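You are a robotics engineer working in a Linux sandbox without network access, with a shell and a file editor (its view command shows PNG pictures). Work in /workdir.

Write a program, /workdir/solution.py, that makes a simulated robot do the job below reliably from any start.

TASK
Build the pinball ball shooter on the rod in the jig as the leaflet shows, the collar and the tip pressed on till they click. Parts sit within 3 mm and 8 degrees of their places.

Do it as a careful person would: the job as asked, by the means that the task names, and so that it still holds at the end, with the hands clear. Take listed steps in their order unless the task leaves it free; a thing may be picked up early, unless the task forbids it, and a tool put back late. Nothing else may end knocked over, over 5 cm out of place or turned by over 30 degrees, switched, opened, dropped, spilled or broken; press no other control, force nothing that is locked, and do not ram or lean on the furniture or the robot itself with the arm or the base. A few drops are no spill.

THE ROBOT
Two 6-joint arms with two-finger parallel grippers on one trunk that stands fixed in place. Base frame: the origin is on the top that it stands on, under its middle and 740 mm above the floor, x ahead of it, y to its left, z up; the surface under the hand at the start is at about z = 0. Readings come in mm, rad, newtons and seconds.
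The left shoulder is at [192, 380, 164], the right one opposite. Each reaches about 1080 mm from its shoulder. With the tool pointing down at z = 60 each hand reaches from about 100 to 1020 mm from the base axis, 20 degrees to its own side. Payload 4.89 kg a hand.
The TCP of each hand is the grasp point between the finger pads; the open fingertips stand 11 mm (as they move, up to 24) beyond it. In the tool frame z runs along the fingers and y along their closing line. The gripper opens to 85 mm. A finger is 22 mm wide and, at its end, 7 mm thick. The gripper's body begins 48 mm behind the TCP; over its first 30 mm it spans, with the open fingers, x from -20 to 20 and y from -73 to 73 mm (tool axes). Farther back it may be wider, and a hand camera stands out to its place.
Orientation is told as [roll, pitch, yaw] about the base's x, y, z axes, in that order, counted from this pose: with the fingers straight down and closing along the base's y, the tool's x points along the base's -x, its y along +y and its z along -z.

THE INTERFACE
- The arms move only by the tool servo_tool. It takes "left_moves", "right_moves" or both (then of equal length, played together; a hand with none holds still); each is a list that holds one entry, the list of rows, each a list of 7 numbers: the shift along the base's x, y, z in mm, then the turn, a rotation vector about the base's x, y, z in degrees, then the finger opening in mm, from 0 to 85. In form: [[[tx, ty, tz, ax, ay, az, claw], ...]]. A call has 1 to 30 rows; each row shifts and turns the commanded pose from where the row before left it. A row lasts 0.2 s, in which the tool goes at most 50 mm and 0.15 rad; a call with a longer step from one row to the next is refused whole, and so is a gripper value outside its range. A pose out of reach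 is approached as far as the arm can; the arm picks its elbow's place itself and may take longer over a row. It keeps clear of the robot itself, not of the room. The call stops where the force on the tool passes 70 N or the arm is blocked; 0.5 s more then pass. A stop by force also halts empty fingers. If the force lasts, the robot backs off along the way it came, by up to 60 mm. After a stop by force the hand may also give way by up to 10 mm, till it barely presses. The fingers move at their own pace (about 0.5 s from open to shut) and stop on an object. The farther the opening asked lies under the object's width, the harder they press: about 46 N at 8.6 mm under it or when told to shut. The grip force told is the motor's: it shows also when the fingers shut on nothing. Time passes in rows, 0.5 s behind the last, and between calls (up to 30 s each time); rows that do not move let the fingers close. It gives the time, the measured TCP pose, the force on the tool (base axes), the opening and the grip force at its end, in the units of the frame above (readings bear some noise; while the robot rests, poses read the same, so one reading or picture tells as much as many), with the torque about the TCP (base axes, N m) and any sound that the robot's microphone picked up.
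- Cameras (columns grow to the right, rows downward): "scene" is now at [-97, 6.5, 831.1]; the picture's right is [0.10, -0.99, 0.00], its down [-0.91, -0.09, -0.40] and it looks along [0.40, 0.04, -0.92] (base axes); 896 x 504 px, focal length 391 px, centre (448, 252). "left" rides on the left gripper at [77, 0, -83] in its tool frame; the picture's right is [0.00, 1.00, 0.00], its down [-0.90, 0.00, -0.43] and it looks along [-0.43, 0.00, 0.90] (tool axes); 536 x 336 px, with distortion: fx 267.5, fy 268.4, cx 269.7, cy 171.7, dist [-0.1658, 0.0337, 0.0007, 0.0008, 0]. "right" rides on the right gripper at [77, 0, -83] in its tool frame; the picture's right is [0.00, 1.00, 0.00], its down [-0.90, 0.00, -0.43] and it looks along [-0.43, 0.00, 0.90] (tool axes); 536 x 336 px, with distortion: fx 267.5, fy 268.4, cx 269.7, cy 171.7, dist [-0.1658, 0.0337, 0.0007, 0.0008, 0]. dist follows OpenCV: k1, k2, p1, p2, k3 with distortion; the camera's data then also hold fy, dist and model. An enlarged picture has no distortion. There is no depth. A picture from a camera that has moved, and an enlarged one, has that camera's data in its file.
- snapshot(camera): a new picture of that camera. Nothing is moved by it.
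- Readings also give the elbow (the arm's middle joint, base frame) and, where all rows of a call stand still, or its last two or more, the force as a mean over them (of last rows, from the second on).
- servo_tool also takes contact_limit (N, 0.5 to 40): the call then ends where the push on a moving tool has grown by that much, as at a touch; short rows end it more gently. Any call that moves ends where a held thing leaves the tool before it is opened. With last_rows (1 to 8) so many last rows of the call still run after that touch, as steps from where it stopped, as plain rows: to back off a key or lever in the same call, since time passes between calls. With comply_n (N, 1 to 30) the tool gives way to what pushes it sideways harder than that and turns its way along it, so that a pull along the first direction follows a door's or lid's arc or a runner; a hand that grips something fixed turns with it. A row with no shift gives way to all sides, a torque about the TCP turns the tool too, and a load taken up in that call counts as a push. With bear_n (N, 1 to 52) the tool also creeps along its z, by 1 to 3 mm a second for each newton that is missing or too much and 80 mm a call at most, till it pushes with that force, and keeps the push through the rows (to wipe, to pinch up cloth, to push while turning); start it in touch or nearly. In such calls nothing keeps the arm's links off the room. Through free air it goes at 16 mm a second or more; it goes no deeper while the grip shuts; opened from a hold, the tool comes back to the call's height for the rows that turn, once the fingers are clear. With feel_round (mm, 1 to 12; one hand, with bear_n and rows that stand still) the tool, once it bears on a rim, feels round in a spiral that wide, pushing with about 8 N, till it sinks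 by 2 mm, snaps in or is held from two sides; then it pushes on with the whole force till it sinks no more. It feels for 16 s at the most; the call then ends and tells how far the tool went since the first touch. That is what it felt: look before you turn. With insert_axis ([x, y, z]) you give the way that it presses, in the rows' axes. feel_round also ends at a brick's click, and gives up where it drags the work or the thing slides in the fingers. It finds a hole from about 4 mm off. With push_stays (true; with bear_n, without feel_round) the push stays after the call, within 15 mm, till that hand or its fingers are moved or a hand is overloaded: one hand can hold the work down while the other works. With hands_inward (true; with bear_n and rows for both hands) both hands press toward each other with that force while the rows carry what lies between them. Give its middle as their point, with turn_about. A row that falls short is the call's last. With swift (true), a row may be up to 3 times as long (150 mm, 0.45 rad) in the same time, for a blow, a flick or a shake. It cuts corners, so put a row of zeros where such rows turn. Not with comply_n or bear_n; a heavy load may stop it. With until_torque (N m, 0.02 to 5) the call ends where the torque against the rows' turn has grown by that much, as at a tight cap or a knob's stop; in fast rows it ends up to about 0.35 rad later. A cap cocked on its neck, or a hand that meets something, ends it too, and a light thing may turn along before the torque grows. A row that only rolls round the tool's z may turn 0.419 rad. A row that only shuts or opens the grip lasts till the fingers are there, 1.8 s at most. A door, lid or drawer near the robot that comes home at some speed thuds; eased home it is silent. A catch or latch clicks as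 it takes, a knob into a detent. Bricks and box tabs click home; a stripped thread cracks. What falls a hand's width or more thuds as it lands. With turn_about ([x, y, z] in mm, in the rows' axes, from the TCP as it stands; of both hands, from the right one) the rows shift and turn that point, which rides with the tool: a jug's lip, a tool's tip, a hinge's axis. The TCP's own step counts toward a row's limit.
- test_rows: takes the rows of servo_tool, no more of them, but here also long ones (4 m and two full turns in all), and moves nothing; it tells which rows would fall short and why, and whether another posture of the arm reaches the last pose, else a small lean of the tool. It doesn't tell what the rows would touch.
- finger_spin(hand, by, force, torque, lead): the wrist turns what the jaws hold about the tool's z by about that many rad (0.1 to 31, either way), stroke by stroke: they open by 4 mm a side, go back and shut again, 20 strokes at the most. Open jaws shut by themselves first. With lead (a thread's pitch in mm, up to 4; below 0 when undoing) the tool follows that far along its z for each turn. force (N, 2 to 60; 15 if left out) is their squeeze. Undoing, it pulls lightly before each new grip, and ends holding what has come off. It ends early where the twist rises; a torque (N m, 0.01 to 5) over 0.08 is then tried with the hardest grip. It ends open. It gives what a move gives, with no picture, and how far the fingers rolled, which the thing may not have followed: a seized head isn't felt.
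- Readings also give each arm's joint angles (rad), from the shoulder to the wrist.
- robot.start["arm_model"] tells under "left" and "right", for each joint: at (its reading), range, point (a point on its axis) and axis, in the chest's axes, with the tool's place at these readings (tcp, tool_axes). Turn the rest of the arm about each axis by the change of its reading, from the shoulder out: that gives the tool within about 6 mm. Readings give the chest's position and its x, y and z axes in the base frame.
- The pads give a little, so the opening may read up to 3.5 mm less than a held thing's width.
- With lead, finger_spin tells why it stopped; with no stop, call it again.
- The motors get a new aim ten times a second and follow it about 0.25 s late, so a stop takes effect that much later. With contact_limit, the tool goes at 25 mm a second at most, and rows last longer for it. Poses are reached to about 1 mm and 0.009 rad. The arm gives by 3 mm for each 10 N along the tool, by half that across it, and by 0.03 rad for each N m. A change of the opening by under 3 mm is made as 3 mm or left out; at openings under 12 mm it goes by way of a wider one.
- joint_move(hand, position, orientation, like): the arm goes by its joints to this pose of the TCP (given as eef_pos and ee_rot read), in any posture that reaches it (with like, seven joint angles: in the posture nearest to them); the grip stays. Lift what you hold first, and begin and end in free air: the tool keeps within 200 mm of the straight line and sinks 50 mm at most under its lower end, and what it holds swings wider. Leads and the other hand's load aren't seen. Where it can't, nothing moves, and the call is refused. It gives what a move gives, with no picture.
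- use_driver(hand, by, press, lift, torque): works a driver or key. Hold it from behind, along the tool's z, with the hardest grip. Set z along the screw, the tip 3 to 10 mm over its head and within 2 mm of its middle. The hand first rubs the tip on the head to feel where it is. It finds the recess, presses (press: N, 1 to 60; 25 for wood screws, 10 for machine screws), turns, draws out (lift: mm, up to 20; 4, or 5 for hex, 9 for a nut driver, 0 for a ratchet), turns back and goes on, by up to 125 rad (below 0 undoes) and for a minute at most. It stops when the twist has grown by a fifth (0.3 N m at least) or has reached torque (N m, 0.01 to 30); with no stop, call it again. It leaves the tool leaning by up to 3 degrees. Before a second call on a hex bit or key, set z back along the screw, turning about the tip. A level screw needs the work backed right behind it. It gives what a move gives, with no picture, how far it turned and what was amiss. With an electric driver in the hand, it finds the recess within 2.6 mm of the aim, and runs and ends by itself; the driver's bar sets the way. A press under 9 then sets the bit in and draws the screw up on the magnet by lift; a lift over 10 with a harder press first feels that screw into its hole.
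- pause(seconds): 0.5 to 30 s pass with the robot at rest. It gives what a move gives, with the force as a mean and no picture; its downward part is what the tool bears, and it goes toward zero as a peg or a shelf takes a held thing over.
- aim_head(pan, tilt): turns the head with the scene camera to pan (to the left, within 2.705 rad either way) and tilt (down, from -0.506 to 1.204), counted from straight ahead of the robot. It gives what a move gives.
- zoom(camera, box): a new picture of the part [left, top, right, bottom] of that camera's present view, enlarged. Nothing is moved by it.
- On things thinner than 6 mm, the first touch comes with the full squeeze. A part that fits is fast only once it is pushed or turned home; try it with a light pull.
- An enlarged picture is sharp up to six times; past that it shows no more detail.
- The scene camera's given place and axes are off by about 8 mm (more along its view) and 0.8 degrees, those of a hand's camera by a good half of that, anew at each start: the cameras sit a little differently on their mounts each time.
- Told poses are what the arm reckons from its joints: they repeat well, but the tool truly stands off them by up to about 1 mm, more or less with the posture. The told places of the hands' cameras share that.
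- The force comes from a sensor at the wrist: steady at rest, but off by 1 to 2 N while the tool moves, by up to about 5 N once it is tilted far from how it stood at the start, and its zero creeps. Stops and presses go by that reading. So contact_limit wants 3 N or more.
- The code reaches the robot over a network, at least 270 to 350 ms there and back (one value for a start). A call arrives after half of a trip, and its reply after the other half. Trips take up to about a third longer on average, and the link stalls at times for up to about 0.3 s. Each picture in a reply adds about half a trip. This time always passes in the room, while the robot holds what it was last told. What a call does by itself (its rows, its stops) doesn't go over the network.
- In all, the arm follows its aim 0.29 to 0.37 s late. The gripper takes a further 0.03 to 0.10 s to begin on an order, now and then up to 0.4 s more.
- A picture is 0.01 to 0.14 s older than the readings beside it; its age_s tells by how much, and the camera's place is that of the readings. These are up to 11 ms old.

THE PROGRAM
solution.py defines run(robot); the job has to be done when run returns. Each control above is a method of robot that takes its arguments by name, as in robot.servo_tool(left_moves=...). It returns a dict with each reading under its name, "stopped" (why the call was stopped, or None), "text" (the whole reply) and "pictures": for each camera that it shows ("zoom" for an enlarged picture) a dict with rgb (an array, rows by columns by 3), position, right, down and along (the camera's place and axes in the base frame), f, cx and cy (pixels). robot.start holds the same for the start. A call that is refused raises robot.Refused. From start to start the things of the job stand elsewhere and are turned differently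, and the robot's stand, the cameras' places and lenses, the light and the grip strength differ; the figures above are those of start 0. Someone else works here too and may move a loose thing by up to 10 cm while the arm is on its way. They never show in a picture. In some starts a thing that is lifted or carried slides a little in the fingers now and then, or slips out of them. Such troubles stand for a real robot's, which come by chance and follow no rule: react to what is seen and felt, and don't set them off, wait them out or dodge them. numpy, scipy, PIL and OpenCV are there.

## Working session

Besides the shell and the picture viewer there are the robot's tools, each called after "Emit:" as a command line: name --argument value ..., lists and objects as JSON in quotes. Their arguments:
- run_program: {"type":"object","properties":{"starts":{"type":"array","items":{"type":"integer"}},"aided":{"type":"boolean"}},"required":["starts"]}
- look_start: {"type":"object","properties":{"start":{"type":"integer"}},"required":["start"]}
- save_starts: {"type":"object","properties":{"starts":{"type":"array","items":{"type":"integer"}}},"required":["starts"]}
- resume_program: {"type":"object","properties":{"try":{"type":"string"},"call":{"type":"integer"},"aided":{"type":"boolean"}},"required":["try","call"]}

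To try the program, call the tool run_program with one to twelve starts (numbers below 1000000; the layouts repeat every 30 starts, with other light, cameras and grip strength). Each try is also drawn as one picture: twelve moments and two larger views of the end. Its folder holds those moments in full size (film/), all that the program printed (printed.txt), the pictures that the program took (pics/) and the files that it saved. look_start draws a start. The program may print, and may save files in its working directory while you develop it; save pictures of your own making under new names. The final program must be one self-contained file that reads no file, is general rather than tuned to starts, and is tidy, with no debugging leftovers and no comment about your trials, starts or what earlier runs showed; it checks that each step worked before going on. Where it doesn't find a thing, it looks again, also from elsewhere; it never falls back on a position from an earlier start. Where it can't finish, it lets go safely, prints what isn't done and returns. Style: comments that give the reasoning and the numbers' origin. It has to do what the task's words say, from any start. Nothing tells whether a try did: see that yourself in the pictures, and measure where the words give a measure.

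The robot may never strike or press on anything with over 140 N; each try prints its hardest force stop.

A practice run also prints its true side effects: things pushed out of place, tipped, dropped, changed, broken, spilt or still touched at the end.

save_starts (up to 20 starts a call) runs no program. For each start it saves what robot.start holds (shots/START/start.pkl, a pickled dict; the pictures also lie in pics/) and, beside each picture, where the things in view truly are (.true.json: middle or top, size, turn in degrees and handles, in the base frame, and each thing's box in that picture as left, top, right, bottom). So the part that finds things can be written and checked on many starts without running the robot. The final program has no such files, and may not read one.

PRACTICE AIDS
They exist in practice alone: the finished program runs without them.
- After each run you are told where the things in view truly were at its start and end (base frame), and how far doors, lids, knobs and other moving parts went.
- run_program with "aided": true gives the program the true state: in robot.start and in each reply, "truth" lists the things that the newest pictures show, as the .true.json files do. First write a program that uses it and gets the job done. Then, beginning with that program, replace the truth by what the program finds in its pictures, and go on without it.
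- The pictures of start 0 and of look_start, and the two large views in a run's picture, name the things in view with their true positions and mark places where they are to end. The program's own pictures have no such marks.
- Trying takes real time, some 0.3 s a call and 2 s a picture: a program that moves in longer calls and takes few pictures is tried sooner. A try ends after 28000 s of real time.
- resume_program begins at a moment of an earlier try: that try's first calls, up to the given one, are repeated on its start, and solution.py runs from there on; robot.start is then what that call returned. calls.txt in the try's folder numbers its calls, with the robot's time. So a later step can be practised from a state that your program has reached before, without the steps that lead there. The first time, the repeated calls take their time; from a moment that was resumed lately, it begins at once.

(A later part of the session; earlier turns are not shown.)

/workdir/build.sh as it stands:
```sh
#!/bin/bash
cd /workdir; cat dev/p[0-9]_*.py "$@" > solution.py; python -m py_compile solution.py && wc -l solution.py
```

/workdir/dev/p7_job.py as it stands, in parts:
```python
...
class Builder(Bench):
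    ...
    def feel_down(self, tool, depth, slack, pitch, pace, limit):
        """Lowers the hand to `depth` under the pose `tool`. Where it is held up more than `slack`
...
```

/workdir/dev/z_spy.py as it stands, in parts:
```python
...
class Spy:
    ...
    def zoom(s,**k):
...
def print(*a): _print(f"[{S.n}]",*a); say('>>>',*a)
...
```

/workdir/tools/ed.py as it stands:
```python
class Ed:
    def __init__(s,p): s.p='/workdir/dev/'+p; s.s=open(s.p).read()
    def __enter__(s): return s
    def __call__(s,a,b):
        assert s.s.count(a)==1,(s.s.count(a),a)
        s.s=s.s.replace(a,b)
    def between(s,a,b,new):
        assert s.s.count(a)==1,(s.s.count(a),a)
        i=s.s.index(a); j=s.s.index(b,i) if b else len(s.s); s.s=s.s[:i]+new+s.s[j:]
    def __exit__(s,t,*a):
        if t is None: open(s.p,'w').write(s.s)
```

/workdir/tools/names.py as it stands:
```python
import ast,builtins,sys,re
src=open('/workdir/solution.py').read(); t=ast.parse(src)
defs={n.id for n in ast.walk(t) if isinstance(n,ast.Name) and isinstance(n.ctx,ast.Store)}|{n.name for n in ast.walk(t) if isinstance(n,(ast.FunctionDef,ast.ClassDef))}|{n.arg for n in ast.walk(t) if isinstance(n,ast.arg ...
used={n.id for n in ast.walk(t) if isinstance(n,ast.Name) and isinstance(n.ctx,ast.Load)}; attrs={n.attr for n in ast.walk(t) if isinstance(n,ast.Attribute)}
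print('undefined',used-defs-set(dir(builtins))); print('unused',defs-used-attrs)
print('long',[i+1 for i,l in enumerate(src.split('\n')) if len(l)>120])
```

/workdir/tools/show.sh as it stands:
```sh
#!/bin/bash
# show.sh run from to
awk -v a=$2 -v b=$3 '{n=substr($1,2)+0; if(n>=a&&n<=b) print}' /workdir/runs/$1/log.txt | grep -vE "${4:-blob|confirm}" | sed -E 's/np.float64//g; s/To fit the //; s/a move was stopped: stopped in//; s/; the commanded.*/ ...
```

View /workdir/runs/033_start110/film.png

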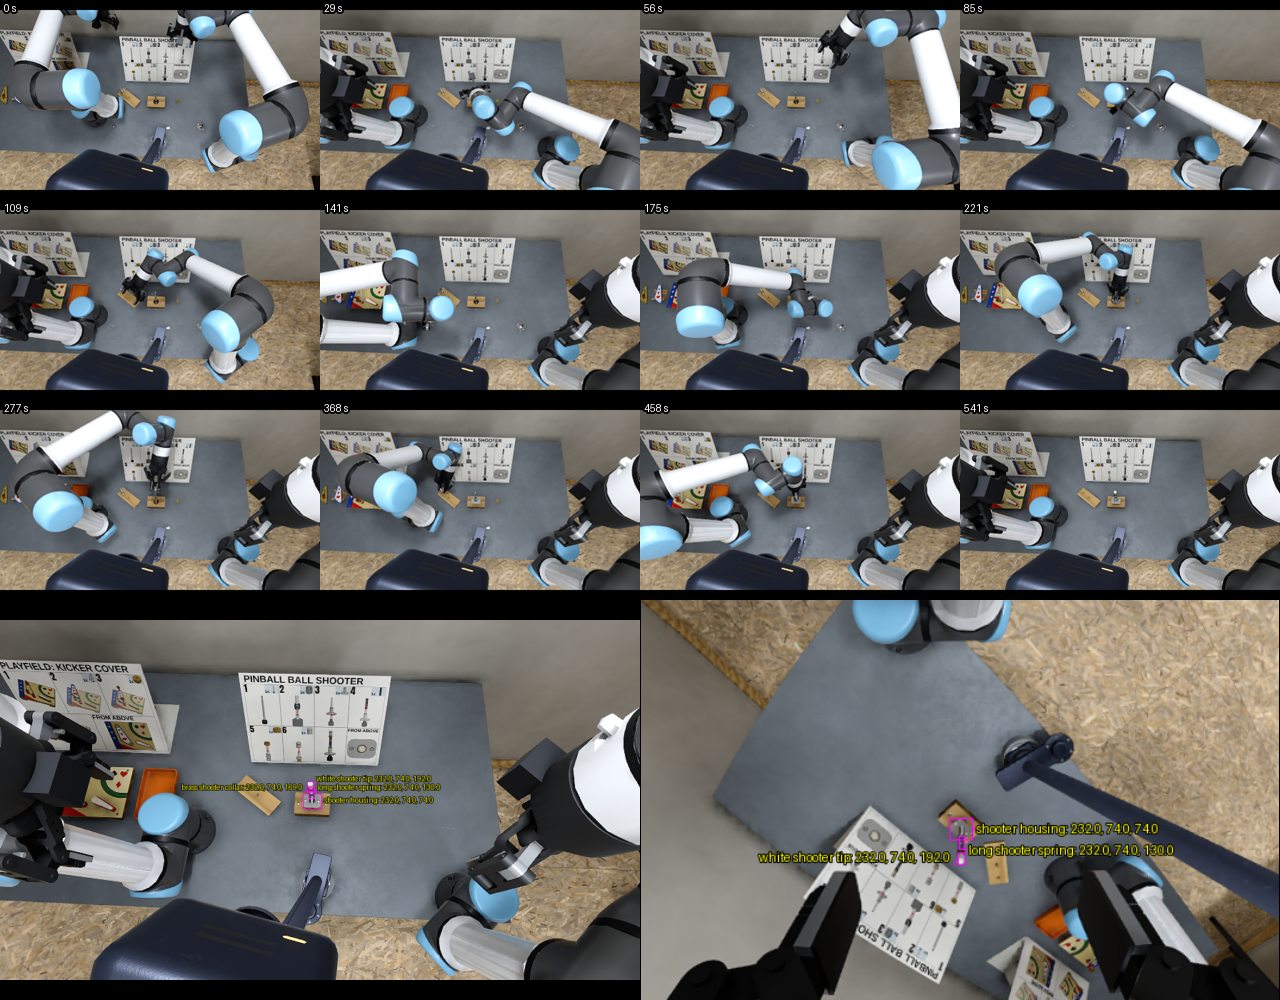

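```bash
cd /workdir && cp solution.py view/final_v1.py; ls runs/033_start110 runs/033_start110/film; cat runs/033_start110/printed.txt; wc -l runs/033_start110/calls.txt; sed -n 1,6p runs/033_start110/calls.txt | cut -c1-250; ls runs/033_start110/pics | wc -l
```

```text
runs/033_start110:
calls.txt
film
film.png
pics
printed.txt
solution.py

runs/033_start110/film:
00_0s.png
01_29s.png
02_56s.png
03_85s.png
04_109s.png
05_141s.png
06_175s.png
07_221s.png
08_277s.png
09_368s.png
10_458s.png
11_541s.png
To fit the housing: it doesn't slide down the rod; trying again.
The shooter is built.
299 runs/033_start110/calls.txt
1 0.3 s test_rows
2 4.3 s servo_tool
3 4.6 s test_rows
4 8.4 s servo_tool
5 8.8 s test_rows
6 11.8 s servo_tool
134
```

```bash
cd /workdir && ./build.sh dev/z_spy.py
```

```text
1895 solution.py
```

Emit:
run_program --starts '[110]' --aided true

```text
start 110: the program ran to its end; ended at 422 s after 237 calls; force stops 0; side effects: none; picture: runs/034_start110/film.png
truly, at the start (base frame, mm): short barrel spring middle [23.0, 294.0, 10.0], turned -18.0 degrees; shooter housing middle [151.0, -229.0, 23.0], turned -122.0 degrees; long shooter spring middle [244.0, 300.0, 44.0], turned -115.0 degrees; brass shooter collar middle [277.0, -54.0, 5.0], turned -64.0 degrees; white shooter tip middle [93.0, -36.0, 8.0], turned 113.0 degrees; ball shooter leaflet middle [469.0, 124.0, 133.0], turned -78.0 degrees; shooter rod middle [232.0, 74.0, 101.0], turned -78.0 degrees; spring peg block middle [223.0, 254.0, 10.0], turned -115.0 degrees
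truly, at the end (base frame, mm): shooter housing middle [232.0, 73.0, 74.0], turned -78.0 degrees; long shooter spring middle [233.0, 74.0, 130.0], turned -125.0 degrees; brass shooter collar middle [232.0, 74.0, 169.0], turned -68.0 degrees; white shooter tip middle [232.0, 74.0, 192.0], turned -77.0 degrees
[237] The shooter is built.
```

```bash
cd /workdir && awk '{printf "%s:%s%s ", $1, substr($4,1,1), ($1%5==0? "("$2")":"")}' runs/033_start110/calls.txt | fold -w 2000 | sed -n 1,2p | grep -o "12[0-9]:.*24[0-9]:." | head -1; ls runs/033_start110/pics | tr '\n' ' ' | cut -c1-1500; tools/show.sh 034_start110 120 175
```

```text
120:s(197.3) 121:s 122:t 123:s 124:s 125:z(206.2) 126:s 127:s 128:s 129:s 130:s(222.0) 131:s 132:s 133:s 134:s 135:s(229.2) 136:s 137:s 138:s 139:s 140:s(236.3) 141:s 142:s 143:s 144:s 145:s(243.6) 146:s 147:s 148:s 149:s 150:s(250.8) 151:s 152:s 153:s 154:s 155:s(257.9) 156:s 157:s 158:s 159:s 160:s(265.2) 161:s 162:s 163:s 164:s 165:s(272.4) 166:s 167:s 168:t 169:s 170:s(287.5) 171:s 172:s 173:t 174:s 175:s(299.7) 176:s 177:s 178:t 179:s 180:s(312.9) 181:z 182:s 183:s 184:s 185:s(322.0) 186:t 187:s 188:s 189:z 190:s(330.4) 191:s 192:s 193:s 194:s 195:s(348.0) 196:t 197:s 198:s 199:z 200:t(353.4) 201:s 202:z 203:s 204:t 205:s(362.2) 206:z 207:s 208:s 209:s 210:s(371.4) 211:t 212:s 213:s 214:z 215:s(379.2) 216:s 217:s 218:s 219:s 220:s(394.7) 221:t 222:s 223:s 224:z 225:s(401.4) 226:t 227:s 228:z 229:s 230:s(408.4) 231:s 232:s 233:t 234:s 235:s(417.4) 236:z 237:s 238:s 239:s 240:s(427.8) 241:s 242:s 243:t 244:s 245:s(436.5) 246:z 247:s 248:t 249:s
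000_left.json 000_left.png 000_right.json 000_right.png 000_scene.json 000_scene.png 008_zoom.json 008_zoom.png 009_zoom.json 009_zoom.png 016_zoom.json 016_zoom.png 020_zoom.json 020_zoom.png 025_zoom.json 025_zoom.png 029_zoom.json 029_zoom.png 032_zoom.json 032_zoom.png 036_zoom.json 036_zoom.png 040_zoom.json 040_zoom.png 041_zoom.json 041_zoom.png 042_zoom.json 042_zoom.png 043_zoom.json 043_zoom.png 044_zoom.json 044_zoom.png 045_zoom.json 045_zoom.png 047_zoom.json 047_zoom.png 048_zoom.json 048_zoom.png 049_zoom.json 049_zoom.png 050_zoom.json 050_zoom.png 051_zoom.json 051_zoom.png 053_zoom.json 053_zoom.png 054_zoom.json 054_zoom.png 055_zoom.json 055_zoom.png 056_zoom.json 056_zoom.png 057_zoom.json 057_zoom.png 059_zoom.json 059_zoom.png 063_zoom.json 063_zoom.png 064_zoom.json 064_zoom.png 065_zoom.json 065_zoom.png 069_zoom.json 069_zoom.png 070_zoom.json 070_zoom.png 073_zoom.json 073_zoom.png 077_zoom.json 077_zoom.png 078_zoom.json 078_zoom.png 081_zoom.json 081_zoom.png 083_zoom.json 083_zoom.png 086_zoom.json 086_zoom.png 087_zoom.json 087_zoom.png 089_zoom.json 089_zoom.png 090_zoom.json 090_zoom.png 091_zoom.json 091_zoom.png 092_zoom.json 092_zoom.png 095_zoom.json 095_zoom.png 103_zoom.json 103_zoom.png 106_zoom.json 106_zoom.png 110_zoom.json 110_zoom.png 116_zoom.json 116_zoom.png 126_zoom.json 126_zoom.png 138_zoom.json 138_zoom.png 143_zoom.json 143_zoom.png 152_zoom.json 152_zoom.png 216_zoom.json 216_zoom.png 225_zoom.json 225_zoom.png 236_zoom.js
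[123]   picked (18.5, 18.5)
[127]   slip [ 0.4 -0.1 -0. ] 0.48 err [ 0.4 -0.4  0.2] dyaw -1
[129]   feel 7 [0. 0.] at [ 0.1  0.4 -6.3] F [-0.3  1.6 -0.2]
[131]   feel 145 [0. 0.] at [  -0.1   -0.4 -144.6] F [-0.9  2.4  1.4]
[137]   on rod housing 0.39 ('-0.8', 'err [ 0.7  0.5 -1.3] dyaw 0', '0.8')
[140]   on rod housing 0.41 ('-1.3', 'err [ 0.6  0.4 -1.8] dyaw -0', '0.6')
[140] PLAN long spring [244.4 299.4  10. ] upright ('left', 40, 14.0, 30.0, 0.0, (0.2), None)
[144]   pick long spring | 0.92  err [ 0.3 -0.5 -0.5] 
[148]   picked (14.3, 14.3)
[152]   slip [-0.  -0.2 -0. ] 0.79 err [-0.2 -0.7 -0.2]
[154]   feel 7 [0. 0.] at [-0.1  0.  -7.1] F [-0.7  2.   0.5]
[156]   feel 100 [0. 0.] at [   0.2   -0.3 -100.1] F [-1.2  2.   3.7]
[162]   on rod long spring 0.31 ('-1.6', 'err [-0.1 -0.3 -2.1]', '-0.0')
[162] PLAN collar [277.3 -54.    0. ] upright ('left', 40, 18.0, 34.0, 0.0, (0.1), None)
[166]   pick collar | 0.92  err [-0.2 -0.2 -0. ] 
[170]   picked (17.6, 17.6)
[174]   slip [-0.1  0.2  0. ] 0.78 err [ 0.4 -0.4  0.4]
```

```bash
cd /workdir && cat > solution.py <<'E'
import numpy as np, cv2
def run(robot):
    s=robot.start
    print({k:v for k,v in s.items() if k in('clock','left_eef_pos','left_ee_rot','left_wrist_force','left_torque','left_opening','left_grasp_force','stopped')})
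    print(s['text'][:300])
    r=robot.snapshot(camera='left')
    for t in r.get('truth',[]):
        if 'housing' in t['name'] or 'rod' in t['name']: print({k:t[k] for k in t if k in('name','centre','tilt','yaw','foot_top_z')})
    cv2.imwrite('probe_left.png',np.ascontiguousarray(r['pictures']['left']['rgb'][...,::-1]))
    r=robot.zoom(camera='left',box=[200,180,340,268])
    cv2.imwrite('probe_zoom.png',np.ascontiguousarray(r['pictures']['zoom']['rgb'][...,::-1]))
E
```

```text
(no output)
```

Emit:
resume_program --try "033_start110" --call 129 --aided true

```text
start 110: the program ran to its end; ended at 222 s after 2 calls; force stops 0; side effects: bs housing is still touched; picture: runs/035_start110/film.png
truly, at the start (base frame, mm): short barrel spring middle [23.0, 294.0, 10.0], turned -18.0 degrees; shooter housing middle [151.0, -229.0, 23.0], turned -122.0 degrees; long shooter spring middle [244.0, 300.0, 44.0], turned -115.0 degrees; brass shooter collar middle [277.0, -54.0, 5.0], turned -64.0 degrees; white shooter tip middle [93.0, -36.0, 8.0], turned 113.0 degrees; ball shooter leaflet middle [469.0, 124.0, 133.0], turned -78.0 degrees; shooter rod middle [232.0, 74.0, 101.0], turned -78.0 degrees; spring peg block middle [223.0, 254.0, 10.0], turned -115.0 degrees
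truly, at the end (base frame, mm): shooter housing middle [235.0, 74.0, 74.0], turned -78.0 degrees; long shooter spring middle [244.0, 300.0, 44.0], turned -115.0 degrees; brass shooter collar middle [277.0, -54.0, 5.0], turned -64.0 degrees; white shooter tip middle [93.0, -36.0, 8.0], turned 113.0 degrees; shooter rod middle [235.0, 74.0, 101.0], turned -78.0 degrees; spring peg block middle [223.0, 254.0, 10.0], turned -115.0 degrees; ball shooter leaflet middle [469.0, 124.0, 133.0], turned -78.0 degrees
{'stopped': "stopped in row 29 (left hand): the force on the tool changed by as much as was asked; the commanded pose now lies on the row's line, as far along as the tool got", 'clock': 220.6, 'left_eef_pos': [240.7, 73.0, 106.8], 'left_ee_rot': [0.005, 0.694, -0.04], 'left_wrist_force': [-0.9, 2.4, 2.2], 'left_torque': [-0.27, -0.14, 0.26], 'left_opening': 18.5, 'left_grasp_force': 33.8}
clock: 220.6
left_eef_pos: [240.7, 73.0, 106.8]
left_ee_rot: [0.005, 0.694, -0.04]
left_wrist_force: [-0.9, 2.4, 2.2]
left_torque: [-0.27, -0.14, 0.26]
left_opening: 18.5
left_grasp_force: 33.8
left_joint angles: [0.534, 0.171, 0.0, 2.03, 1.566, 1.267, 0.393]
left_elbow: [118.0, 376.8, 583.0]
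right_
{'name': 'shooter housing', 'centre': [235.0, 74.0, 74.0], 'yaw': -78.0, 'tilt': 2, 'foot_top_z': [50.0, 97.0]}
{'name': 'shooter rod', 'centre': [235.0, 74.0, 101.0], 'yaw': -78.0, 'tilt': 2, 'foot_top_z': [6.0, 197.0]}
```

```bash
cd /workdir && python - <<'E'
import sys; sys.path.insert(0,'tools')
from ed import Ed
with Ed('p7_job.py') as r:
    r('''        # the rod grows from 8 to 9.5 mm.
''','''        # the rod grows from 8 to 9.5 mm. Well past that, a part that is held up has slid in the
        # fingers and met its seat early, or will slide on by itself.
''')
    r('self.feel_down(tool, depth, 8, 0.7, 5, 7)','self.feel_down(tool, depth, max(8, depth / 5), 0.7, 5, 7)')
E
./build.sh; python tools/names.py
```

```text
1819 solution.py
undefined set()
unused {None, 'run', '__matmul__', '__post_init__', '_'}
long []
```

Emit:
run_program --starts '[112,113,114,115,116,117,118,119,120,121,122,123]'

```text
start 112: the program ran to its end; ended at 483 s after 274 calls; force stops 0; side effects: none; picture: runs/036_start112/film.png
truly, at the start (base frame, mm): shooter housing middle [319.0, -162.0, 23.0], turned 172.0 degrees; long shooter spring middle [115.0, 281.0, 44.0], turned -92.0 degrees; brass shooter collar middle [218.0, 294.0, 5.0], turned -79.0 degrees; white shooter tip middle [142.0, -141.0, 8.0], turned 17.0 degrees; ball shooter leaflet middle [466.0, 122.0, 133.0], turned -78.0 degrees; playfield leaflet middle [345.0, 812.0, 133.0], turned -78.0 degrees; shooter rod middle [232.0, 74.0, 101.0], turned -78.0 degrees
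truly, at the end (base frame, mm): short barrel spring middle [233.0, 74.0, 42.0], turned 126.0 degrees; shooter housing middle [233.0, 74.0, 74.0], turned -81.0 degrees; long shooter spring middle [233.0, 74.0, 130.0], turned -102.0 degrees; brass shooter collar middle [232.0, 74.0, 169.0], turned -80.0 degrees; white shooter tip middle [232.0, 74.0, 192.0], turned -144.0 degrees
To fit the collar: a move was stopped: stopped in row 4 (right hand): the held thing left the tool; the commanded pose is now the measured one; trying again.
The shooter is built.

start 113: the program ran to its end; ended at 385 s after 211 calls; force stops 0; side effects: none; picture: runs/036_start113/film.png
truly, at the start (base frame, mm): short barrel spring middle [81.0, 141.0, 10.0], turned 19.0 degrees; shooter housing middle [183.0, -18.0, 23.0], turned 99.0 degrees; long shooter spring middle [154.0, 319.0, 44.0], turned -75.0 degrees; brass shooter collar middle [292.0, -38.0, 5.0], turned 75.0 degrees; white shooter tip middle [233.0, -93.0, 8.0], turned 174.0 degrees; ball shooter leaflet middle [469.0, 120.0, 133.0], turned -79.0 degrees; shooter rod middle [232.0, 74.0, 101.0], turned -78.0 degrees
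truly, at the end (base frame, mm): short barrel spring middle [232.0, 74.0, 42.0], turned 20.0 degrees; shooter housing middle [233.0, 74.0, 74.0], turned 103.0 degrees; long shooter spring middle [232.0, 74.0, 130.0], turned -86.0 degrees; brass shooter collar middle [233.0, 74.0, 169.0], turned 72.0 degrees; white shooter tip middle [233.0, 74.0, 192.0], turned -59.0 degrees
The shooter is built.

start 114: the program ran to its end; ended at 413 s after 220 calls; force stops 0; side effects: none; picture: runs/036_start114/film.png
truly, at the start (base frame, mm): short barrel spring middle [306.0, 372.0, 10.0], turned -165.0 degrees; shooter housing middle [85.0, 170.0, 23.0], turned -26.0 degrees; long shooter spring middle [231.0, 338.0, 44.0], turned -154.0 degrees; white shooter tip middle [30.0, -99.0, 8.0], turned -118.0 degrees; ball shooter leaflet middle [366.0, 7.0, 133.0], turned -123.0 degrees; scrap tray middle [454.0, 547.0, 13.0], turned -123.0 degrees; brass post nut middle [644.0, 725.0, 63.0], turned -123.0 degrees
truly, at the end (base frame, mm): short barrel spring middle [167.0, 138.0, 42.0], turned -139.0 degrees; shooter housing middle [166.0, 139.0, 74.0], turned 56.0 degrees; long shooter spring middle [166.0, 138.0, 130.0], turned -127.0 degrees; brass shooter collar middle [166.0, 138.0, 169.0], turned 47.0 degrees; white shooter tip middle [166.0, 138.0, 192.0], turned 160.0 degrees
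The shooter is built.

start 115: the program ran to its end; ended at 445 s after 260 calls; force stops 0; side effects: none; picture: runs/036_start115/film.png
truly, at the start (base frame, mm): short barrel spring middle [249.0, 373.0, 10.0], turned -104.0 degrees; shooter housing middle [239.0, -205.0, 23.0], turned 74.0 degrees; long shooter spring middle [117.0, 279.0, 44.0], turned -91.0 degrees; brass shooter collar middle [153.0, 10.0, 5.0], turned -169.0 degrees; white shooter tip middle [225.0, -120.0, 8.0], turned 40.0 degrees; ball shooter leaflet middle [469.0, 118.0, 133.0], turned -72.0 degrees; shooter rod middle [232.0, 74.0, 101.0], turned -78.0 degrees; spring peg block middle [115.0, 229.0, 10.0], turned -91.0 degrees; scrap tray middle [146.0, 567.0, 13.0], turned -78.0 degrees
truly, at the end (base frame, mm): short barrel spring middle [232.0, 73.0, 42.0], turned -126.0 degrees; shooter housing middle [233.0, 74.0, 74.0], turned 101.0 degrees; long shooter spring middle [233.0, 74.0, 130.0], turned -102.0 degrees; brass shooter collar middle [233.0, 74.0, 169.0], turned 179.0 degrees; white shooter tip middle [233.0, 74.0, 192.0], turned -87.0 degrees
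The shooter is built.

start 116: the program ran to its end; ended at 593 s after 339 calls; force stops 0; side effects: none; picture: runs/036_start116/film.png
truly, at the start (base frame, mm): shooter housing middle [167.0, -33.0, 23.0], turned 92.0 degrees; long shooter spring middle [138.0, 291.0, 44.0], turned -51.0 degrees; brass shooter collar middle [274.0, 283.0, 5.0], turned -97.0 degrees; white shooter tip middle [119.0, 22.0, 8.0], turned -94.0 degrees; ball shooter leaflet middle [474.0, 108.0, 133.0], turned -76.0 degrees; spring peg block middle [169.0, 252.0, 10.0], turned -51.0 degrees; shooter rod middle [232.0, 74.0, 101.0], turned -78.0 degrees; scrap tray middle [146.0, 567.0, 13.0], turned -78.0 degrees
truly, at the end (base frame, mm): short barrel spring middle [232.0, 74.0, 42.0], turned -132.0 degrees; shooter housing middle [232.0, 74.0, 74.0], turned 102.0 degrees; long shooter spring middle [233.0, 74.0, 130.0], turned -63.0 degrees; brass shooter collar middle [232.0, 74.0, 169.0], turned -108.0 degrees; white shooter tip middle [232.0, 74.0, 192.0], turned -180.0 degrees
To fit the housing: it is no longer where it was seen; trying again.
The shooter is built.

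start 117: the program ran to its end; ended at 494 s after 298 calls; force stops 0; side effects: none; picture: runs/036_start117/film.png
truly, at the start (base frame, mm): short barrel spring middle [203.0, 334.0, 10.0], turned 144.0 degrees; shooter housing middle [387.0, -160.0, 23.0], turned -130.0 degrees; long shooter spring middle [104.0, 314.0, 44.0], turned -104.0 degrees; brass shooter collar middle [203.0, -117.0, 5.0], turned 151.0 degrees; white shooter tip middle [158.0, 88.0, 8.0], turned -3.0 degrees; ball shooter leaflet middle [466.0, 122.0, 133.0], turned -78.0 degrees; shooter rod middle [232.0, 74.0, 101.0], turned -78.0 degrees; spring peg block middle [92.0, 266.0, 10.0], turned -104.0 degrees
truly, at the end (base frame, mm): short barrel spring middle [233.0, 73.0, 42.0], turned 136.0 degrees; shooter housing middle [232.0, 74.0, 74.0], turned -78.0 degrees; long shooter spring middle [233.0, 73.0, 130.0], turned -138.0 degrees; brass shooter collar middle [232.0, 74.0, 169.0], turned 170.0 degrees; white shooter tip middle [232.0, 74.0, 192.0], turned 128.0 degrees
To fit the short spring: it is no longer where it was seen; trying again.
The shooter is built.

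start 118: the program ran to its end; ended at 559 s after 290 calls; force stops 0; side effects: none; picture: runs/036_start118/film.png
truly, at the start (base frame, mm): short barrel spring middle [413.0, 335.0, 10.0], turned 97.0 degrees; shooter housing middle [31.0, 159.0, 23.0], turned -139.0 degrees; long shooter spring middle [299.0, 338.0, 44.0], turned -123.0 degrees; brass shooter collar middle [119.0, 313.0, 5.0], turned 134.0 degrees; white shooter tip middle [105.0, 176.0, 8.0], turned -170.0 degrees; ball shooter leaflet middle [366.0, 7.0, 133.0], turned -123.0 degrees; brass post nut middle [644.0, 725.0, 63.0], turned -123.0 degrees; scrap tray middle [454.0, 547.0, 13.0], turned -123.0 degrees; playfield leaflet middle [768.0, 580.0, 133.0], turned -123.0 degrees; shooter rod middle [166.0, 138.0, 101.0], turned -123.0 degrees; new cover middle [671.0, 864.0, 16.0], turned -123.0 degrees; cover rest middle [669.0, 873.0, 7.0], turned -123.0 degrees
truly, at the end (base frame, mm): short barrel spring middle [166.0, 138.0, 42.0], turned 72.0 degrees; shooter housing middle [166.0, 137.0, 74.0], turned -122.0 degrees; long shooter spring middle [166.0, 138.0, 130.0], turned -104.0 degrees; brass shooter collar middle [166.0, 138.0, 169.0], turned 111.0 degrees; white shooter tip middle [166.0, 138.0, 192.0], turned 1.0 degrees
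The shooter is built.

start 119: the program ran to its end; ended at 553 s after 298 calls; force stops 0; side effects: none; picture: runs/036_start119/film.png
truly, at the start (base frame, mm): short barrel spring middle [58.0, 297.0, 10.0], turned 139.0 degrees; shooter housing middle [60.0, -145.0, 23.0], turned 155.0 degrees; long shooter spring middle [278.0, 300.0, 44.0], turned -97.0 degrees; brass shooter collar middle [160.0, 313.0, 5.0], turned -45.0 degrees; white shooter tip middle [81.0, -2.0, 8.0], turned 94.0 degrees; ball shooter leaflet middle [316.0, -43.0, 133.0], turned -123.0 degrees; brass post nut middle [593.0, 676.0, 63.0], turned -123.0 degrees; playfield leaflet middle [718.0, 530.0, 133.0], turned -123.0 degrees; scrap tray middle [404.0, 497.0, 13.0], turned -123.0 degrees; new cover middle [621.0, 814.0, 16.0], turned -123.0 degrees; spring peg block middle [272.0, 251.0, 10.0], turned -97.0 degrees
truly, at the end (base frame, mm): shooter housing middle [116.0, 88.0, 74.0], turned -124.0 degrees; long shooter spring middle [117.0, 88.0, 130.0], turned -114.0 degrees; brass shooter collar middle [116.0, 88.0, 169.0], turned -39.0 degrees; white shooter tip middle [116.0, 88.0, 192.0], turned 150.0 degrees
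To fit the short spring: it is no longer where it was seen; trying again.
The shooter is built.

start 120: the program ran to its end; ended at 461 s after 270 calls; force stops 0; side effects: none; picture: runs/036_start120/film.png
truly, at the start (base frame, mm): short barrel spring middle [235.0, 381.0, 10.0], turned -39.0 degrees; shooter housing middle [221.0, -133.0, 23.0], turned -95.0 degrees; long shooter spring middle [107.0, 254.0, 44.0], turned -69.0 degrees; brass shooter collar middle [189.0, 359.0, 5.0], turned 2.0 degrees; white shooter tip middle [202.0, -6.0, 8.0], turned 146.0 degrees; ball shooter leaflet middle [466.0, 122.0, 133.0], turned -78.0 degrees; playfield leaflet middle [345.0, 812.0, 133.0], turned -78.0 degrees; shooter rod middle [232.0, 74.0, 101.0], turned -78.0 degrees; brass post nut middle [154.0, 827.0, 63.0], turned -78.0 degrees
truly, at the end (base frame, mm): short barrel spring middle [232.0, 74.0, 42.0], turned -44.0 degrees; shooter housing middle [232.0, 74.0, 74.0], turned -78.0 degrees; long shooter spring middle [232.0, 74.0, 130.0], turned -77.0 degrees; brass shooter collar middle [232.0, 74.0, 169.0], turned -2.0 degrees; white shooter tip middle [232.0, 74.0, 192.0], turned -51.0 degrees
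To fit the short spring: it is no longer where it was seen; trying again.
The shooter is built.

start 121: the program ran to its end; ended at 496 s after 259 calls; force stops 0; side effects: none; picture: runs/036_start121/film.png
truly, at the start (base frame, mm): short barrel spring middle [235.0, 434.0, 10.0], turned 11.0 degrees; shooter housing middle [119.0, 16.0, 23.0], turned -107.0 degrees; long shooter spring middle [353.0, 321.0, 44.0], turned -142.0 degrees; brass shooter collar middle [222.0, 372.0, 5.0], turned -121.0 degrees; white shooter tip middle [64.0, 152.0, 8.0], turned 127.0 degrees; ball shooter leaflet middle [366.0, 7.0, 133.0], turned -123.0 degrees; shooter rod middle [166.0, 138.0, 101.0], turned -123.0 degrees; spring peg block middle [314.0, 290.0, 10.0], turned -142.0 degrees
truly, at the end (base frame, mm): short barrel spring middle [166.0, 139.0, 42.0], turned 40.0 degrees; shooter housing middle [166.0, 138.0, 74.0], turned 55.0 degrees; long shooter spring middle [166.0, 139.0, 130.0], turned -167.0 degrees; brass shooter collar middle [166.0, 138.0, 169.0], turned -50.0 degrees; white shooter tip middle [166.0, 138.0, 192.0], turned 11.0 degrees
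To fit the collar: a move was stopped: stopped in row 4 (right hand): the held thing left the tool; the commanded pose is now the measured one; trying again.
The shooter is built.

start 122: the program ran to its end; ended at 432 s after 227 calls; force stops 0; side effects: none; picture: runs/036_start122/film.png
truly, at the start (base frame, mm): shooter housing middle [46.0, 87.0, 23.0], turned 79.0 degrees; long shooter spring middle [337.0, 357.0, 44.0], turned -113.0 degrees; brass shooter collar middle [184.0, 326.0, 5.0], turned -157.0 degrees; white shooter tip middle [135.0, 282.0, 8.0], turned 99.0 degrees; ball shooter leaflet middle [366.0, 7.0, 133.0], turned -123.0 degrees; shooter rod middle [166.0, 138.0, 101.0], turned -123.0 degrees; spring peg block middle [317.0, 311.0, 10.0], turned -113.0 degrees; scrap tray middle [454.0, 547.0, 13.0], turned -123.0 degrees; brass post nut middle [644.0, 725.0, 63.0], turned -123.0 degrees
truly, at the end (base frame, mm): shooter housing middle [166.0, 138.0, 74.0], turned 57.0 degrees; long shooter spring middle [166.0, 138.0, 130.0], turned -81.0 degrees; brass shooter collar middle [166.0, 138.0, 169.0], turned -138.0 degrees; white shooter tip middle [166.0, 138.0, 192.0], turned 153.0 degrees
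The shooter is built.

start 123: the program ran to its end; ended at 474 s after 250 calls; force stops 0; side effects: none; picture: runs/036_start123/film.png
truly, at the start (base frame, mm): short barrel spring middle [34.0, 275.0, 10.0], turned -128.0 degrees; shooter housing middle [40.0, -100.0, 23.0], turned 155.0 degrees; long shooter spring middle [249.0, 288.0, 44.0], turned -123.0 degrees; brass shooter collar middle [201.0, 372.0, 5.0], turned 119.0 degrees; white shooter tip middle [67.0, -33.0, 8.0], turned -75.0 degrees; brass post nut middle [594.0, 675.0, 63.0], turned -123.0 degrees; ball shooter leaflet middle [316.0, -43.0, 133.0], turned -123.0 degrees; playfield leaflet middle [718.0, 530.0, 133.0], turned -123.0 degrees; scrap tray middle [404.0, 497.0, 13.0], turned -123.0 degrees; new cover middle [621.0, 814.0, 16.0], turned -123.0 degrees; cover rest middle [619.0, 823.0, 7.0], turned -123.0 degrees; shooter rod middle [116.0, 88.0, 101.0], turned -123.0 degrees
truly, at the end (base frame, mm): shooter housing middle [117.0, 88.0, 74.0], turned -123.0 degrees; long shooter spring middle [116.0, 88.0, 130.0], turned -134.0 degrees; brass shooter collar middle [117.0, 88.0, 169.0], turned 116.0 degrees; white shooter tip middle [117.0, 88.0, 192.0], turned -34.0 degrees
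The shooter is built.
```

```bash
cd /workdir && cp solution.py view/final_v2.py; ls runs/036_start121/pics | tail -8
```

```text
265_zoom.json
265_zoom.png
269_zoom.json
269_zoom.png
278_zoom.json
278_zoom.png
288_zoom.json
288_zoom.png
```

Emit:
run_program --starts '[124,125,126,127,128,129,130,131,132,133,134,135]'

```text
start 124: the program ran to its end; ended at 444 s after 257 calls; force stops 0; side effects: none; picture: runs/037_start124/film.png
truly, at the start (base frame, mm): short barrel spring middle [183.0, 204.0, 10.0], turned -93.0 degrees; shooter housing middle [192.0, -227.0, 23.0], turned -54.0 degrees; brass shooter collar middle [126.0, 281.0, 5.0], turned -151.0 degrees; white shooter tip middle [227.0, -104.0, 8.0], turned -72.0 degrees; ball shooter leaflet middle [466.0, 122.0, 133.0], turned -78.0 degrees; shooter rod middle [232.0, 74.0, 101.0], turned -78.0 degrees
truly, at the end (base frame, mm): shooter housing middle [232.0, 74.0, 74.0], turned -80.0 degrees; long shooter spring middle [232.0, 74.0, 130.0], turned -45.0 degrees; brass shooter collar middle [232.0, 74.0, 169.0], turned -161.0 degrees; white shooter tip middle [232.0, 74.0, 192.0], turned -143.0 degrees
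To fit the short spring: it is no longer where it was seen; trying again.
The shooter is built.

start 125: the program ran to its end; ended at 377 s after 216 calls; force stops 0; side effects: none; picture: runs/037_start125/film.png
truly, at the start (base frame, mm): short barrel spring middle [462.0, -359.0, 10.0], turned -103.0 degrees; shooter housing middle [220.0, -794.0, 23.0], turned -45.0 degrees; long shooter spring middle [331.0, -431.0, 44.0], turned -102.0 degrees; brass shooter collar middle [317.0, -504.0, 15.0], turned 33.0 degrees; white shooter tip middle [314.0, -676.0, 8.0], turned -151.0 degrees; playfield leaflet middle [486.0, 104.0, 133.0], turned -78.0 degrees; scrap tray middle [288.0, -140.0, 13.0], turned -78.0 degrees; shooter rod middle [374.0, -633.0, 101.0], turned -78.0 degrees
truly, at the end (base frame, mm): short barrel spring middle [374.0, -634.0, 42.0], turned -104.0 degrees; shooter housing middle [374.0, -633.0, 74.0], turned -80.0 degrees; long shooter spring middle [374.0, -633.0, 130.0], turned -127.0 degrees; brass shooter collar middle [374.0, -633.0, 169.0], turned 15.0 degrees; white shooter tip middle [374.0, -633.0, 192.0], turned 75.0 degrees
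The shooter is built.

start 126: the program ran to its end; ended at 427 s after 226 calls; force stops 0; side effects: none; picture: runs/037_start126/film.png
truly, at the start (base frame, mm): short barrel spring middle [289.0, 387.0, 10.0], turned 51.0 degrees; shooter housing middle [230.0, -104.0, 23.0], turned -78.0 degrees; long shooter spring middle [165.0, 268.0, 44.0], turned -98.0 degrees; brass shooter collar middle [106.0, 208.0, 5.0], turned 19.0 degrees; white shooter tip middle [182.0, -225.0, 8.0], turned -135.0 degrees; ball shooter leaflet middle [469.0, 119.0, 133.0], turned -76.0 degrees; playfield leaflet middle [345.0, 812.0, 133.0], turned -78.0 degrees; shooter rod middle [232.0, 74.0, 101.0], turned -78.0 degrees; brass post nut middle [154.0, 827.0, 63.0], turned -78.0 degrees; spring peg block middle [158.0, 218.0, 10.0], turned -98.0 degrees
truly, at the end (base frame, mm): short barrel spring middle [233.0, 74.0, 42.0], turned 31.0 degrees; shooter housing middle [233.0, 74.0, 74.0], turned -79.0 degrees; long shooter spring middle [233.0, 74.0, 130.0], turned -107.0 degrees; brass shooter collar middle [233.0, 74.0, 169.0], turned 8.0 degrees; white shooter tip middle [233.0, 74.0, 192.0], turned -50.0 degrees
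The shooter is built.

start 127: the program ran to its end; ended at 581 s after 322 calls; force stops 0; side effects: none; picture: runs/037_start127/film.png
truly, at the start (base frame, mm): short barrel spring middle [157.0, 34.0, 10.0], turned -84.0 degrees; shooter housing middle [149.0, -226.0, 23.0], turned -140.0 degrees; brass shooter collar middle [360.0, 386.0, 5.0], turned -99.0 degrees; white shooter tip middle [263.0, -86.0, 8.0], turned 113.0 degrees; ball shooter leaflet middle [466.0, 122.0, 133.0], turned -78.0 degrees; shooter rod middle [232.0, 74.0, 101.0], turned -78.0 degrees
truly, at the end (base frame, mm): shooter housing middle [232.0, 74.0, 74.0], turned -80.0 degrees; long shooter spring middle [233.0, 74.0, 130.0], turned -106.0 degrees; brass shooter collar middle [232.0, 73.0, 169.0], turned -106.0 degrees; white shooter tip middle [232.0, 73.0, 192.0], turned -147.0 degrees
To fit the housing: a move was stopped: stopped in row 5 (right hand): the held thing left the tool; the commanded pose is now the measured one; trying again.
To fit the tip: a move was stopped: stopped in row 15 (right hand): the held thing left the tool; the commanded pose is now the measured one; trying again.
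The shooter is built.

start 128: the program ran to its end; ended at 487 s after 268 calls; force stops 0; side effects: none; picture: runs/037_start128/film.png
truly, at the start (base frame, mm): short barrel spring middle [116.0, 92.0, 10.0], turned -109.0 degrees; shooter housing middle [259.0, -19.0, 23.0], turned -146.0 degrees; brass shooter collar middle [230.0, 386.0, 5.0], turned -143.0 degrees; white shooter tip middle [205.0, -119.0, 8.0], turned -112.0 degrees; ball shooter leaflet middle [431.0, 157.0, 133.0], turned -78.0 degrees; playfield leaflet middle [310.0, 847.0, 133.0], turned -78.0 degrees; shooter rod middle [197.0, 109.0, 101.0], turned -78.0 degrees
truly, at the end (base frame, mm): shooter housing middle [197.0, 109.0, 74.0], turned -81.0 degrees; long shooter spring middle [197.0, 109.0, 130.0], turned -122.0 degrees; brass shooter collar middle [197.0, 109.0, 169.0], turned -140.0 degrees; white shooter tip middle [197.0, 109.0, 192.0], turned -51.0 degrees
To fit the housing: a move was stopped: stopped in row 5 (right hand): the held thing left the tool; the commanded pose is now the measured one; trying again.
The shooter is built.

start 129: the program ran to its end; ended at 427 s after 243 calls; force stops 0; side effects: none; picture: runs/037_start129/film.png
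truly, at the start (base frame, mm): short barrel spring middle [304.0, 214.0, 10.0], turned -125.0 degrees; shooter housing middle [46.0, 164.0, 23.0], turned -24.0 degrees; long shooter spring middle [190.0, 297.0, 44.0], turned -117.0 degrees; brass shooter collar middle [239.0, 399.0, 5.0], turned -19.0 degrees; white shooter tip middle [2.0, -171.0, 8.0], turned 125.0 degrees; ball shooter leaflet middle [316.0, -43.0, 133.0], turned -123.0 degrees; shooter rod middle [116.0, 88.0, 101.0], turned -123.0 degrees; brass post nut middle [594.0, 675.0, 63.0], turned -123.0 degrees
truly, at the end (base frame, mm): short barrel spring middle [116.0, 89.0, 42.0], turned -123.0 degrees; shooter housing middle [116.0, 88.0, 74.0], turned 56.0 degrees; long shooter spring middle [116.0, 89.0, 130.0], turned -81.0 degrees; brass shooter collar middle [116.0, 88.0, 169.0], turned 19.0 degrees; white shooter tip middle [116.0, 88.0, 192.0], turned 29.0 degrees
To fit the collar: it is no longer where it was seen; trying again.
The shooter is built.

start 130: the program ran to its end; ended at 459 s after 264 calls; force stops 0; side effects: none; picture: runs/037_start130/film.png
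truly, at the start (base frame, mm): short barrel spring middle [136.0, 122.0, 10.0], turned -114.0 degrees; shooter housing middle [184.0, -155.0, 23.0], turned -49.0 degrees; brass shooter collar middle [274.0, 342.0, 5.0], turned -50.0 degrees; white shooter tip middle [230.0, -236.0, 8.0], turned 103.0 degrees; ball shooter leaflet middle [466.0, 122.0, 133.0], turned -78.0 degrees; shooter rod middle [232.0, 74.0, 101.0], turned -78.0 degrees
truly, at the end (base frame, mm): shooter housing middle [232.0, 74.0, 74.0], turned -78.0 degrees; long shooter spring middle [232.0, 74.0, 130.0], turned -84.0 degrees; brass shooter collar middle [232.0, 74.0, 169.0], turned -61.0 degrees; white shooter tip middle [232.0, 74.0, 192.0], turned -61.0 degrees
To fit the short spring: it is no longer where it was seen; trying again.
The shooter is built.

start 131: the program ran to its end; ended at 393 s after 217 calls; force stops 0; side effects: none; picture: runs/037_start131/film.png
truly, at the start (base frame, mm): short barrel spring middle [124.0, 133.0, 10.0], turned 161.0 degrees; shooter housing middle [363.0, -192.0, 23.0], turned 58.0 degrees; long shooter spring middle [63.0, 268.0, 44.0], turned -97.0 degrees; white shooter tip middle [273.0, -152.0, 8.0], turned -178.0 degrees; ball shooter leaflet middle [466.0, 122.0, 133.0], turned -78.0 degrees; shooter rod middle [232.0, 74.0, 101.0], turned -78.0 degrees; spring peg block middle [57.0, 218.0, 10.0], turned -97.0 degrees
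truly, at the end (base frame, mm): shooter housing middle [233.0, 74.0, 74.0], turned 98.0 degrees; long shooter spring middle [233.0, 74.0, 130.0], turned -114.0 degrees; brass shooter collar middle [232.0, 74.0, 169.0], turned 41.0 degrees; white shooter tip middle [232.0, 74.0, 192.0], turned -66.0 degrees
The shooter is built.

start 132: the program ran to its end; ended at 489 s after 268 calls; force stops 0; side effects: none; picture: runs/037_start132/film.png
truly, at the start (base frame, mm): short barrel spring middle [323.0, 395.0, 10.0], turned -54.0 degrees; shooter housing middle [256.0, -199.0, 23.0], turned -28.0 degrees; long shooter spring middle [236.0, 359.0, 44.0], turned -101.0 degrees; brass shooter collar middle [87.0, 34.0, 5.0], turned 152.0 degrees; white shooter tip middle [147.0, -11.0, 8.0], turned 53.0 degrees; ball shooter leaflet middle [466.0, 122.0, 133.0], turned -78.0 degrees; shooter rod middle [232.0, 74.0, 101.0], turned -78.0 degrees; spring peg block middle [226.0, 309.0, 10.0], turned -101.0 degrees; playfield leaflet middle [345.0, 812.0, 133.0], turned -78.0 degrees
truly, at the end (base frame, mm): short barrel spring middle [232.0, 74.0, 42.0], turned -74.0 degrees; shooter housing middle [232.0, 74.0, 74.0], turned -79.0 degrees; long shooter spring middle [233.0, 74.0, 130.0], turned -105.0 degrees; brass shooter collar middle [232.0, 74.0, 169.0], turned 127.0 degrees; white shooter tip middle [232.0, 74.0, 192.0], turned -133.0 degrees
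To fit the short spring: it is no longer where it was seen; trying again.
The shooter is built.

start 133: the program ran to its end; ended at 434 s after 224 calls; force stops 0; side effects: none; picture: runs/037_start133/film.png
truly, at the start (base frame, mm): short barrel spring middle [136.0, 129.0, 10.0], turned 97.0 degrees; shooter housing middle [281.0, -173.0, 23.0], turned 16.0 degrees; long shooter spring middle [159.0, 316.0, 44.0], turned -68.0 degrees; brass shooter collar middle [167.0, 224.0, 15.0], turned 69.0 degrees; white shooter tip middle [228.0, -11.0, 8.0], turned 11.0 degrees; ball shooter leaflet middle [466.0, 122.0, 133.0], turned -78.0 degrees; shooter rod middle [232.0, 74.0, 101.0], turned -78.0 degrees; spring peg block middle [178.0, 270.0, 10.0], turned -68.0 degrees
truly, at the end (base frame, mm): shooter housing middle [233.0, 74.0, 74.0], turned 102.0 degrees; long shooter spring middle [233.0, 74.0, 130.0], turned -79.0 degrees; brass shooter collar middle [233.0, 74.0, 169.0], turned 66.0 degrees; white shooter tip middle [233.0, 74.0, 192.0], turned -52.0 degrees
The shooter is built.

start 134: the program ran to its end; ended at 514 s after 279 calls; force stops 0; side effects: none; picture: runs/037_start134/film.png
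truly, at the start (base frame, mm): short barrel spring middle [232.0, 312.0, 10.0], turned -48.0 degrees; shooter housing middle [174.0, -173.0, 23.0], turned 112.0 degrees; long shooter spring middle [47.0, 232.0, 44.0], turned -52.0 degrees; brass shooter collar middle [195.0, 227.0, 5.0], turned -57.0 degrees; white shooter tip middle [109.0, -16.0, 8.0], turned -91.0 degrees; ball shooter leaflet middle [470.0, 116.0, 133.0], turned -78.0 degrees; playfield leaflet middle [345.0, 812.0, 133.0], turned -78.0 degrees; shooter rod middle [232.0, 74.0, 101.0], turned -78.0 degrees
truly, at the end (base frame, mm): shooter housing middle [232.0, 74.0, 74.0], turned 102.0 degrees; long shooter spring middle [232.0, 74.0, 130.0], turned -69.0 degrees; brass shooter collar middle [233.0, 74.0, 169.0], turned -67.0 degrees; white shooter tip middle [232.0, 74.0, 192.0], turned 111.0 degrees
To fit the tip: a move was stopped: stopped in row 5 (left hand): the held thing left the tool; the commanded pose is now the measured one; trying again.
The shooter is built.

start 135: the program ran to its end; ended at 498 s after 288 calls; force stops 0; side effects: none; picture: runs/037_start135/film.png
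truly, at the start (base frame, mm): short barrel spring middle [366.0, 367.0, 10.0], turned -9.0 degrees; shooter housing middle [-3.0, 151.0, 23.0], turned 134.0 degrees; long shooter spring middle [267.0, 397.0, 44.0], turned -137.0 degrees; brass shooter collar middle [129.0, 218.0, 5.0], turned -140.0 degrees; white shooter tip middle [65.0, 170.0, 8.0], turned -115.0 degrees; ball shooter leaflet middle [366.0, 7.0, 133.0], turned -123.0 degrees; scrap tray middle [454.0, 547.0, 13.0], turned -123.0 degrees; brass post nut middle [644.0, 725.0, 63.0], turned -123.0 degrees; shooter rod middle [166.0, 138.0, 101.0], turned -123.0 degrees; playfield leaflet middle [768.0, 580.0, 133.0], turned -123.0 degrees; spring peg block middle [231.0, 363.0, 10.0], turned -137.0 degrees; new cover middle [671.0, 864.0, 16.0], turned -123.0 degrees; cover rest middle [669.0, 873.0, 7.0], turned -123.0 degrees
truly, at the end (base frame, mm): short barrel spring middle [166.0, 139.0, 42.0], turned -6.0 degrees; shooter housing middle [166.0, 138.0, 74.0], turned -124.0 degrees; long shooter spring middle [167.0, 138.0, 130.0], turned -112.0 degrees; brass shooter collar middle [167.0, 138.0, 169.0], turned -144.0 degrees; white shooter tip middle [167.0, 138.0, 192.0], turned 43.0 degrees
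To fit the short spring: it is no longer where it was seen; trying again.
The shooter is built.
```

View /workdir/runs/037_start127/film.png

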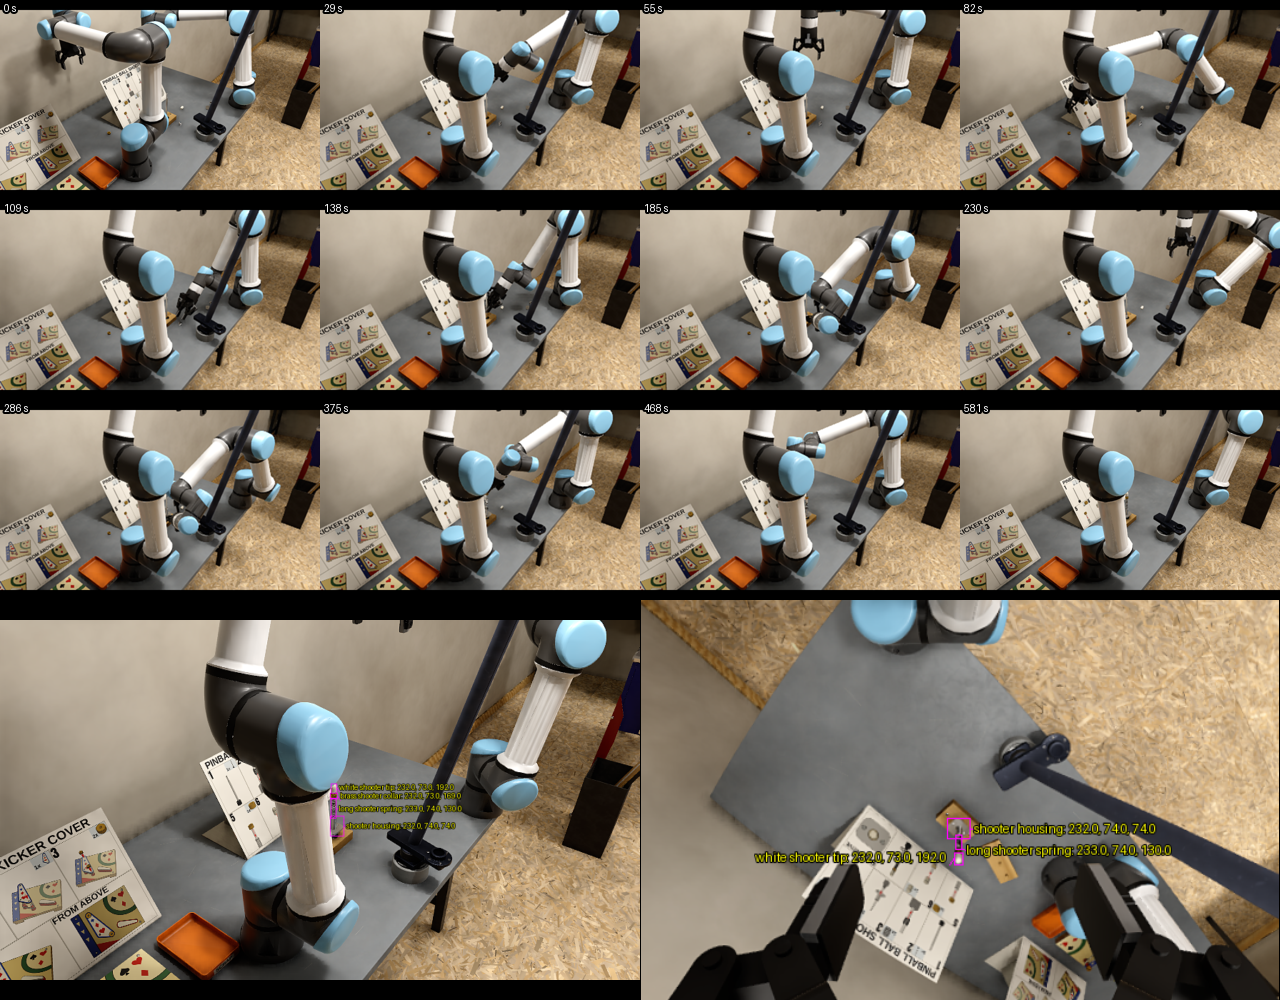

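```bash
cd /workdir && cmp solution.py runs/037_start135/solution.py && cmp solution.py runs/036_start112/solution.py && echo same; grep -nE "^(import|from) " solution.py; grep -cE "open\(|pickle|truth|imwrite" solution.py; cat runs/03[67]_*/printed.txt | sed -E 's/To fit the [a-z ]+: //; s/stopped in row [0-9]+ \([a-z ]+\)//; s/; the commanded.*//' | sort | uniq -c; grep -l "left the tool" runs/03[67]_*/printed.txt | wc -l; grep -l "no longer" runs/03[67]_*/printed.txt | wc -l
python - <<'E'
import glob,cv2,numpy as np
ims=[]
for s in ('036_start121','037_start125','037_start127','037_start134'):
    f=sorted(glob.glob(f'runs/{s}/pics/*_zoom.png'))[-1]; ims.append(cv2.resize(cv2.imread(f),(448,280)))
cv2.imwrite('view/last_four.png',np.vstack([np.hstack(ims[:2]),np.hstack(ims[2:])]))
E
```

```text
same
11:import re
12:from collections import Counter, deque
13:from dataclasses import dataclass, replace
14:from itertools import islice, product
16:import cv2
17:import numpy as np
18:from scipy import ndimage, optimize
19:from scipy.spatial.transform import Rotation
0
     24 The shooter is built.
      6 a move was stopped: : the held thing left the tool
      9 it is no longer where it was seen; trying again.
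5
9
```

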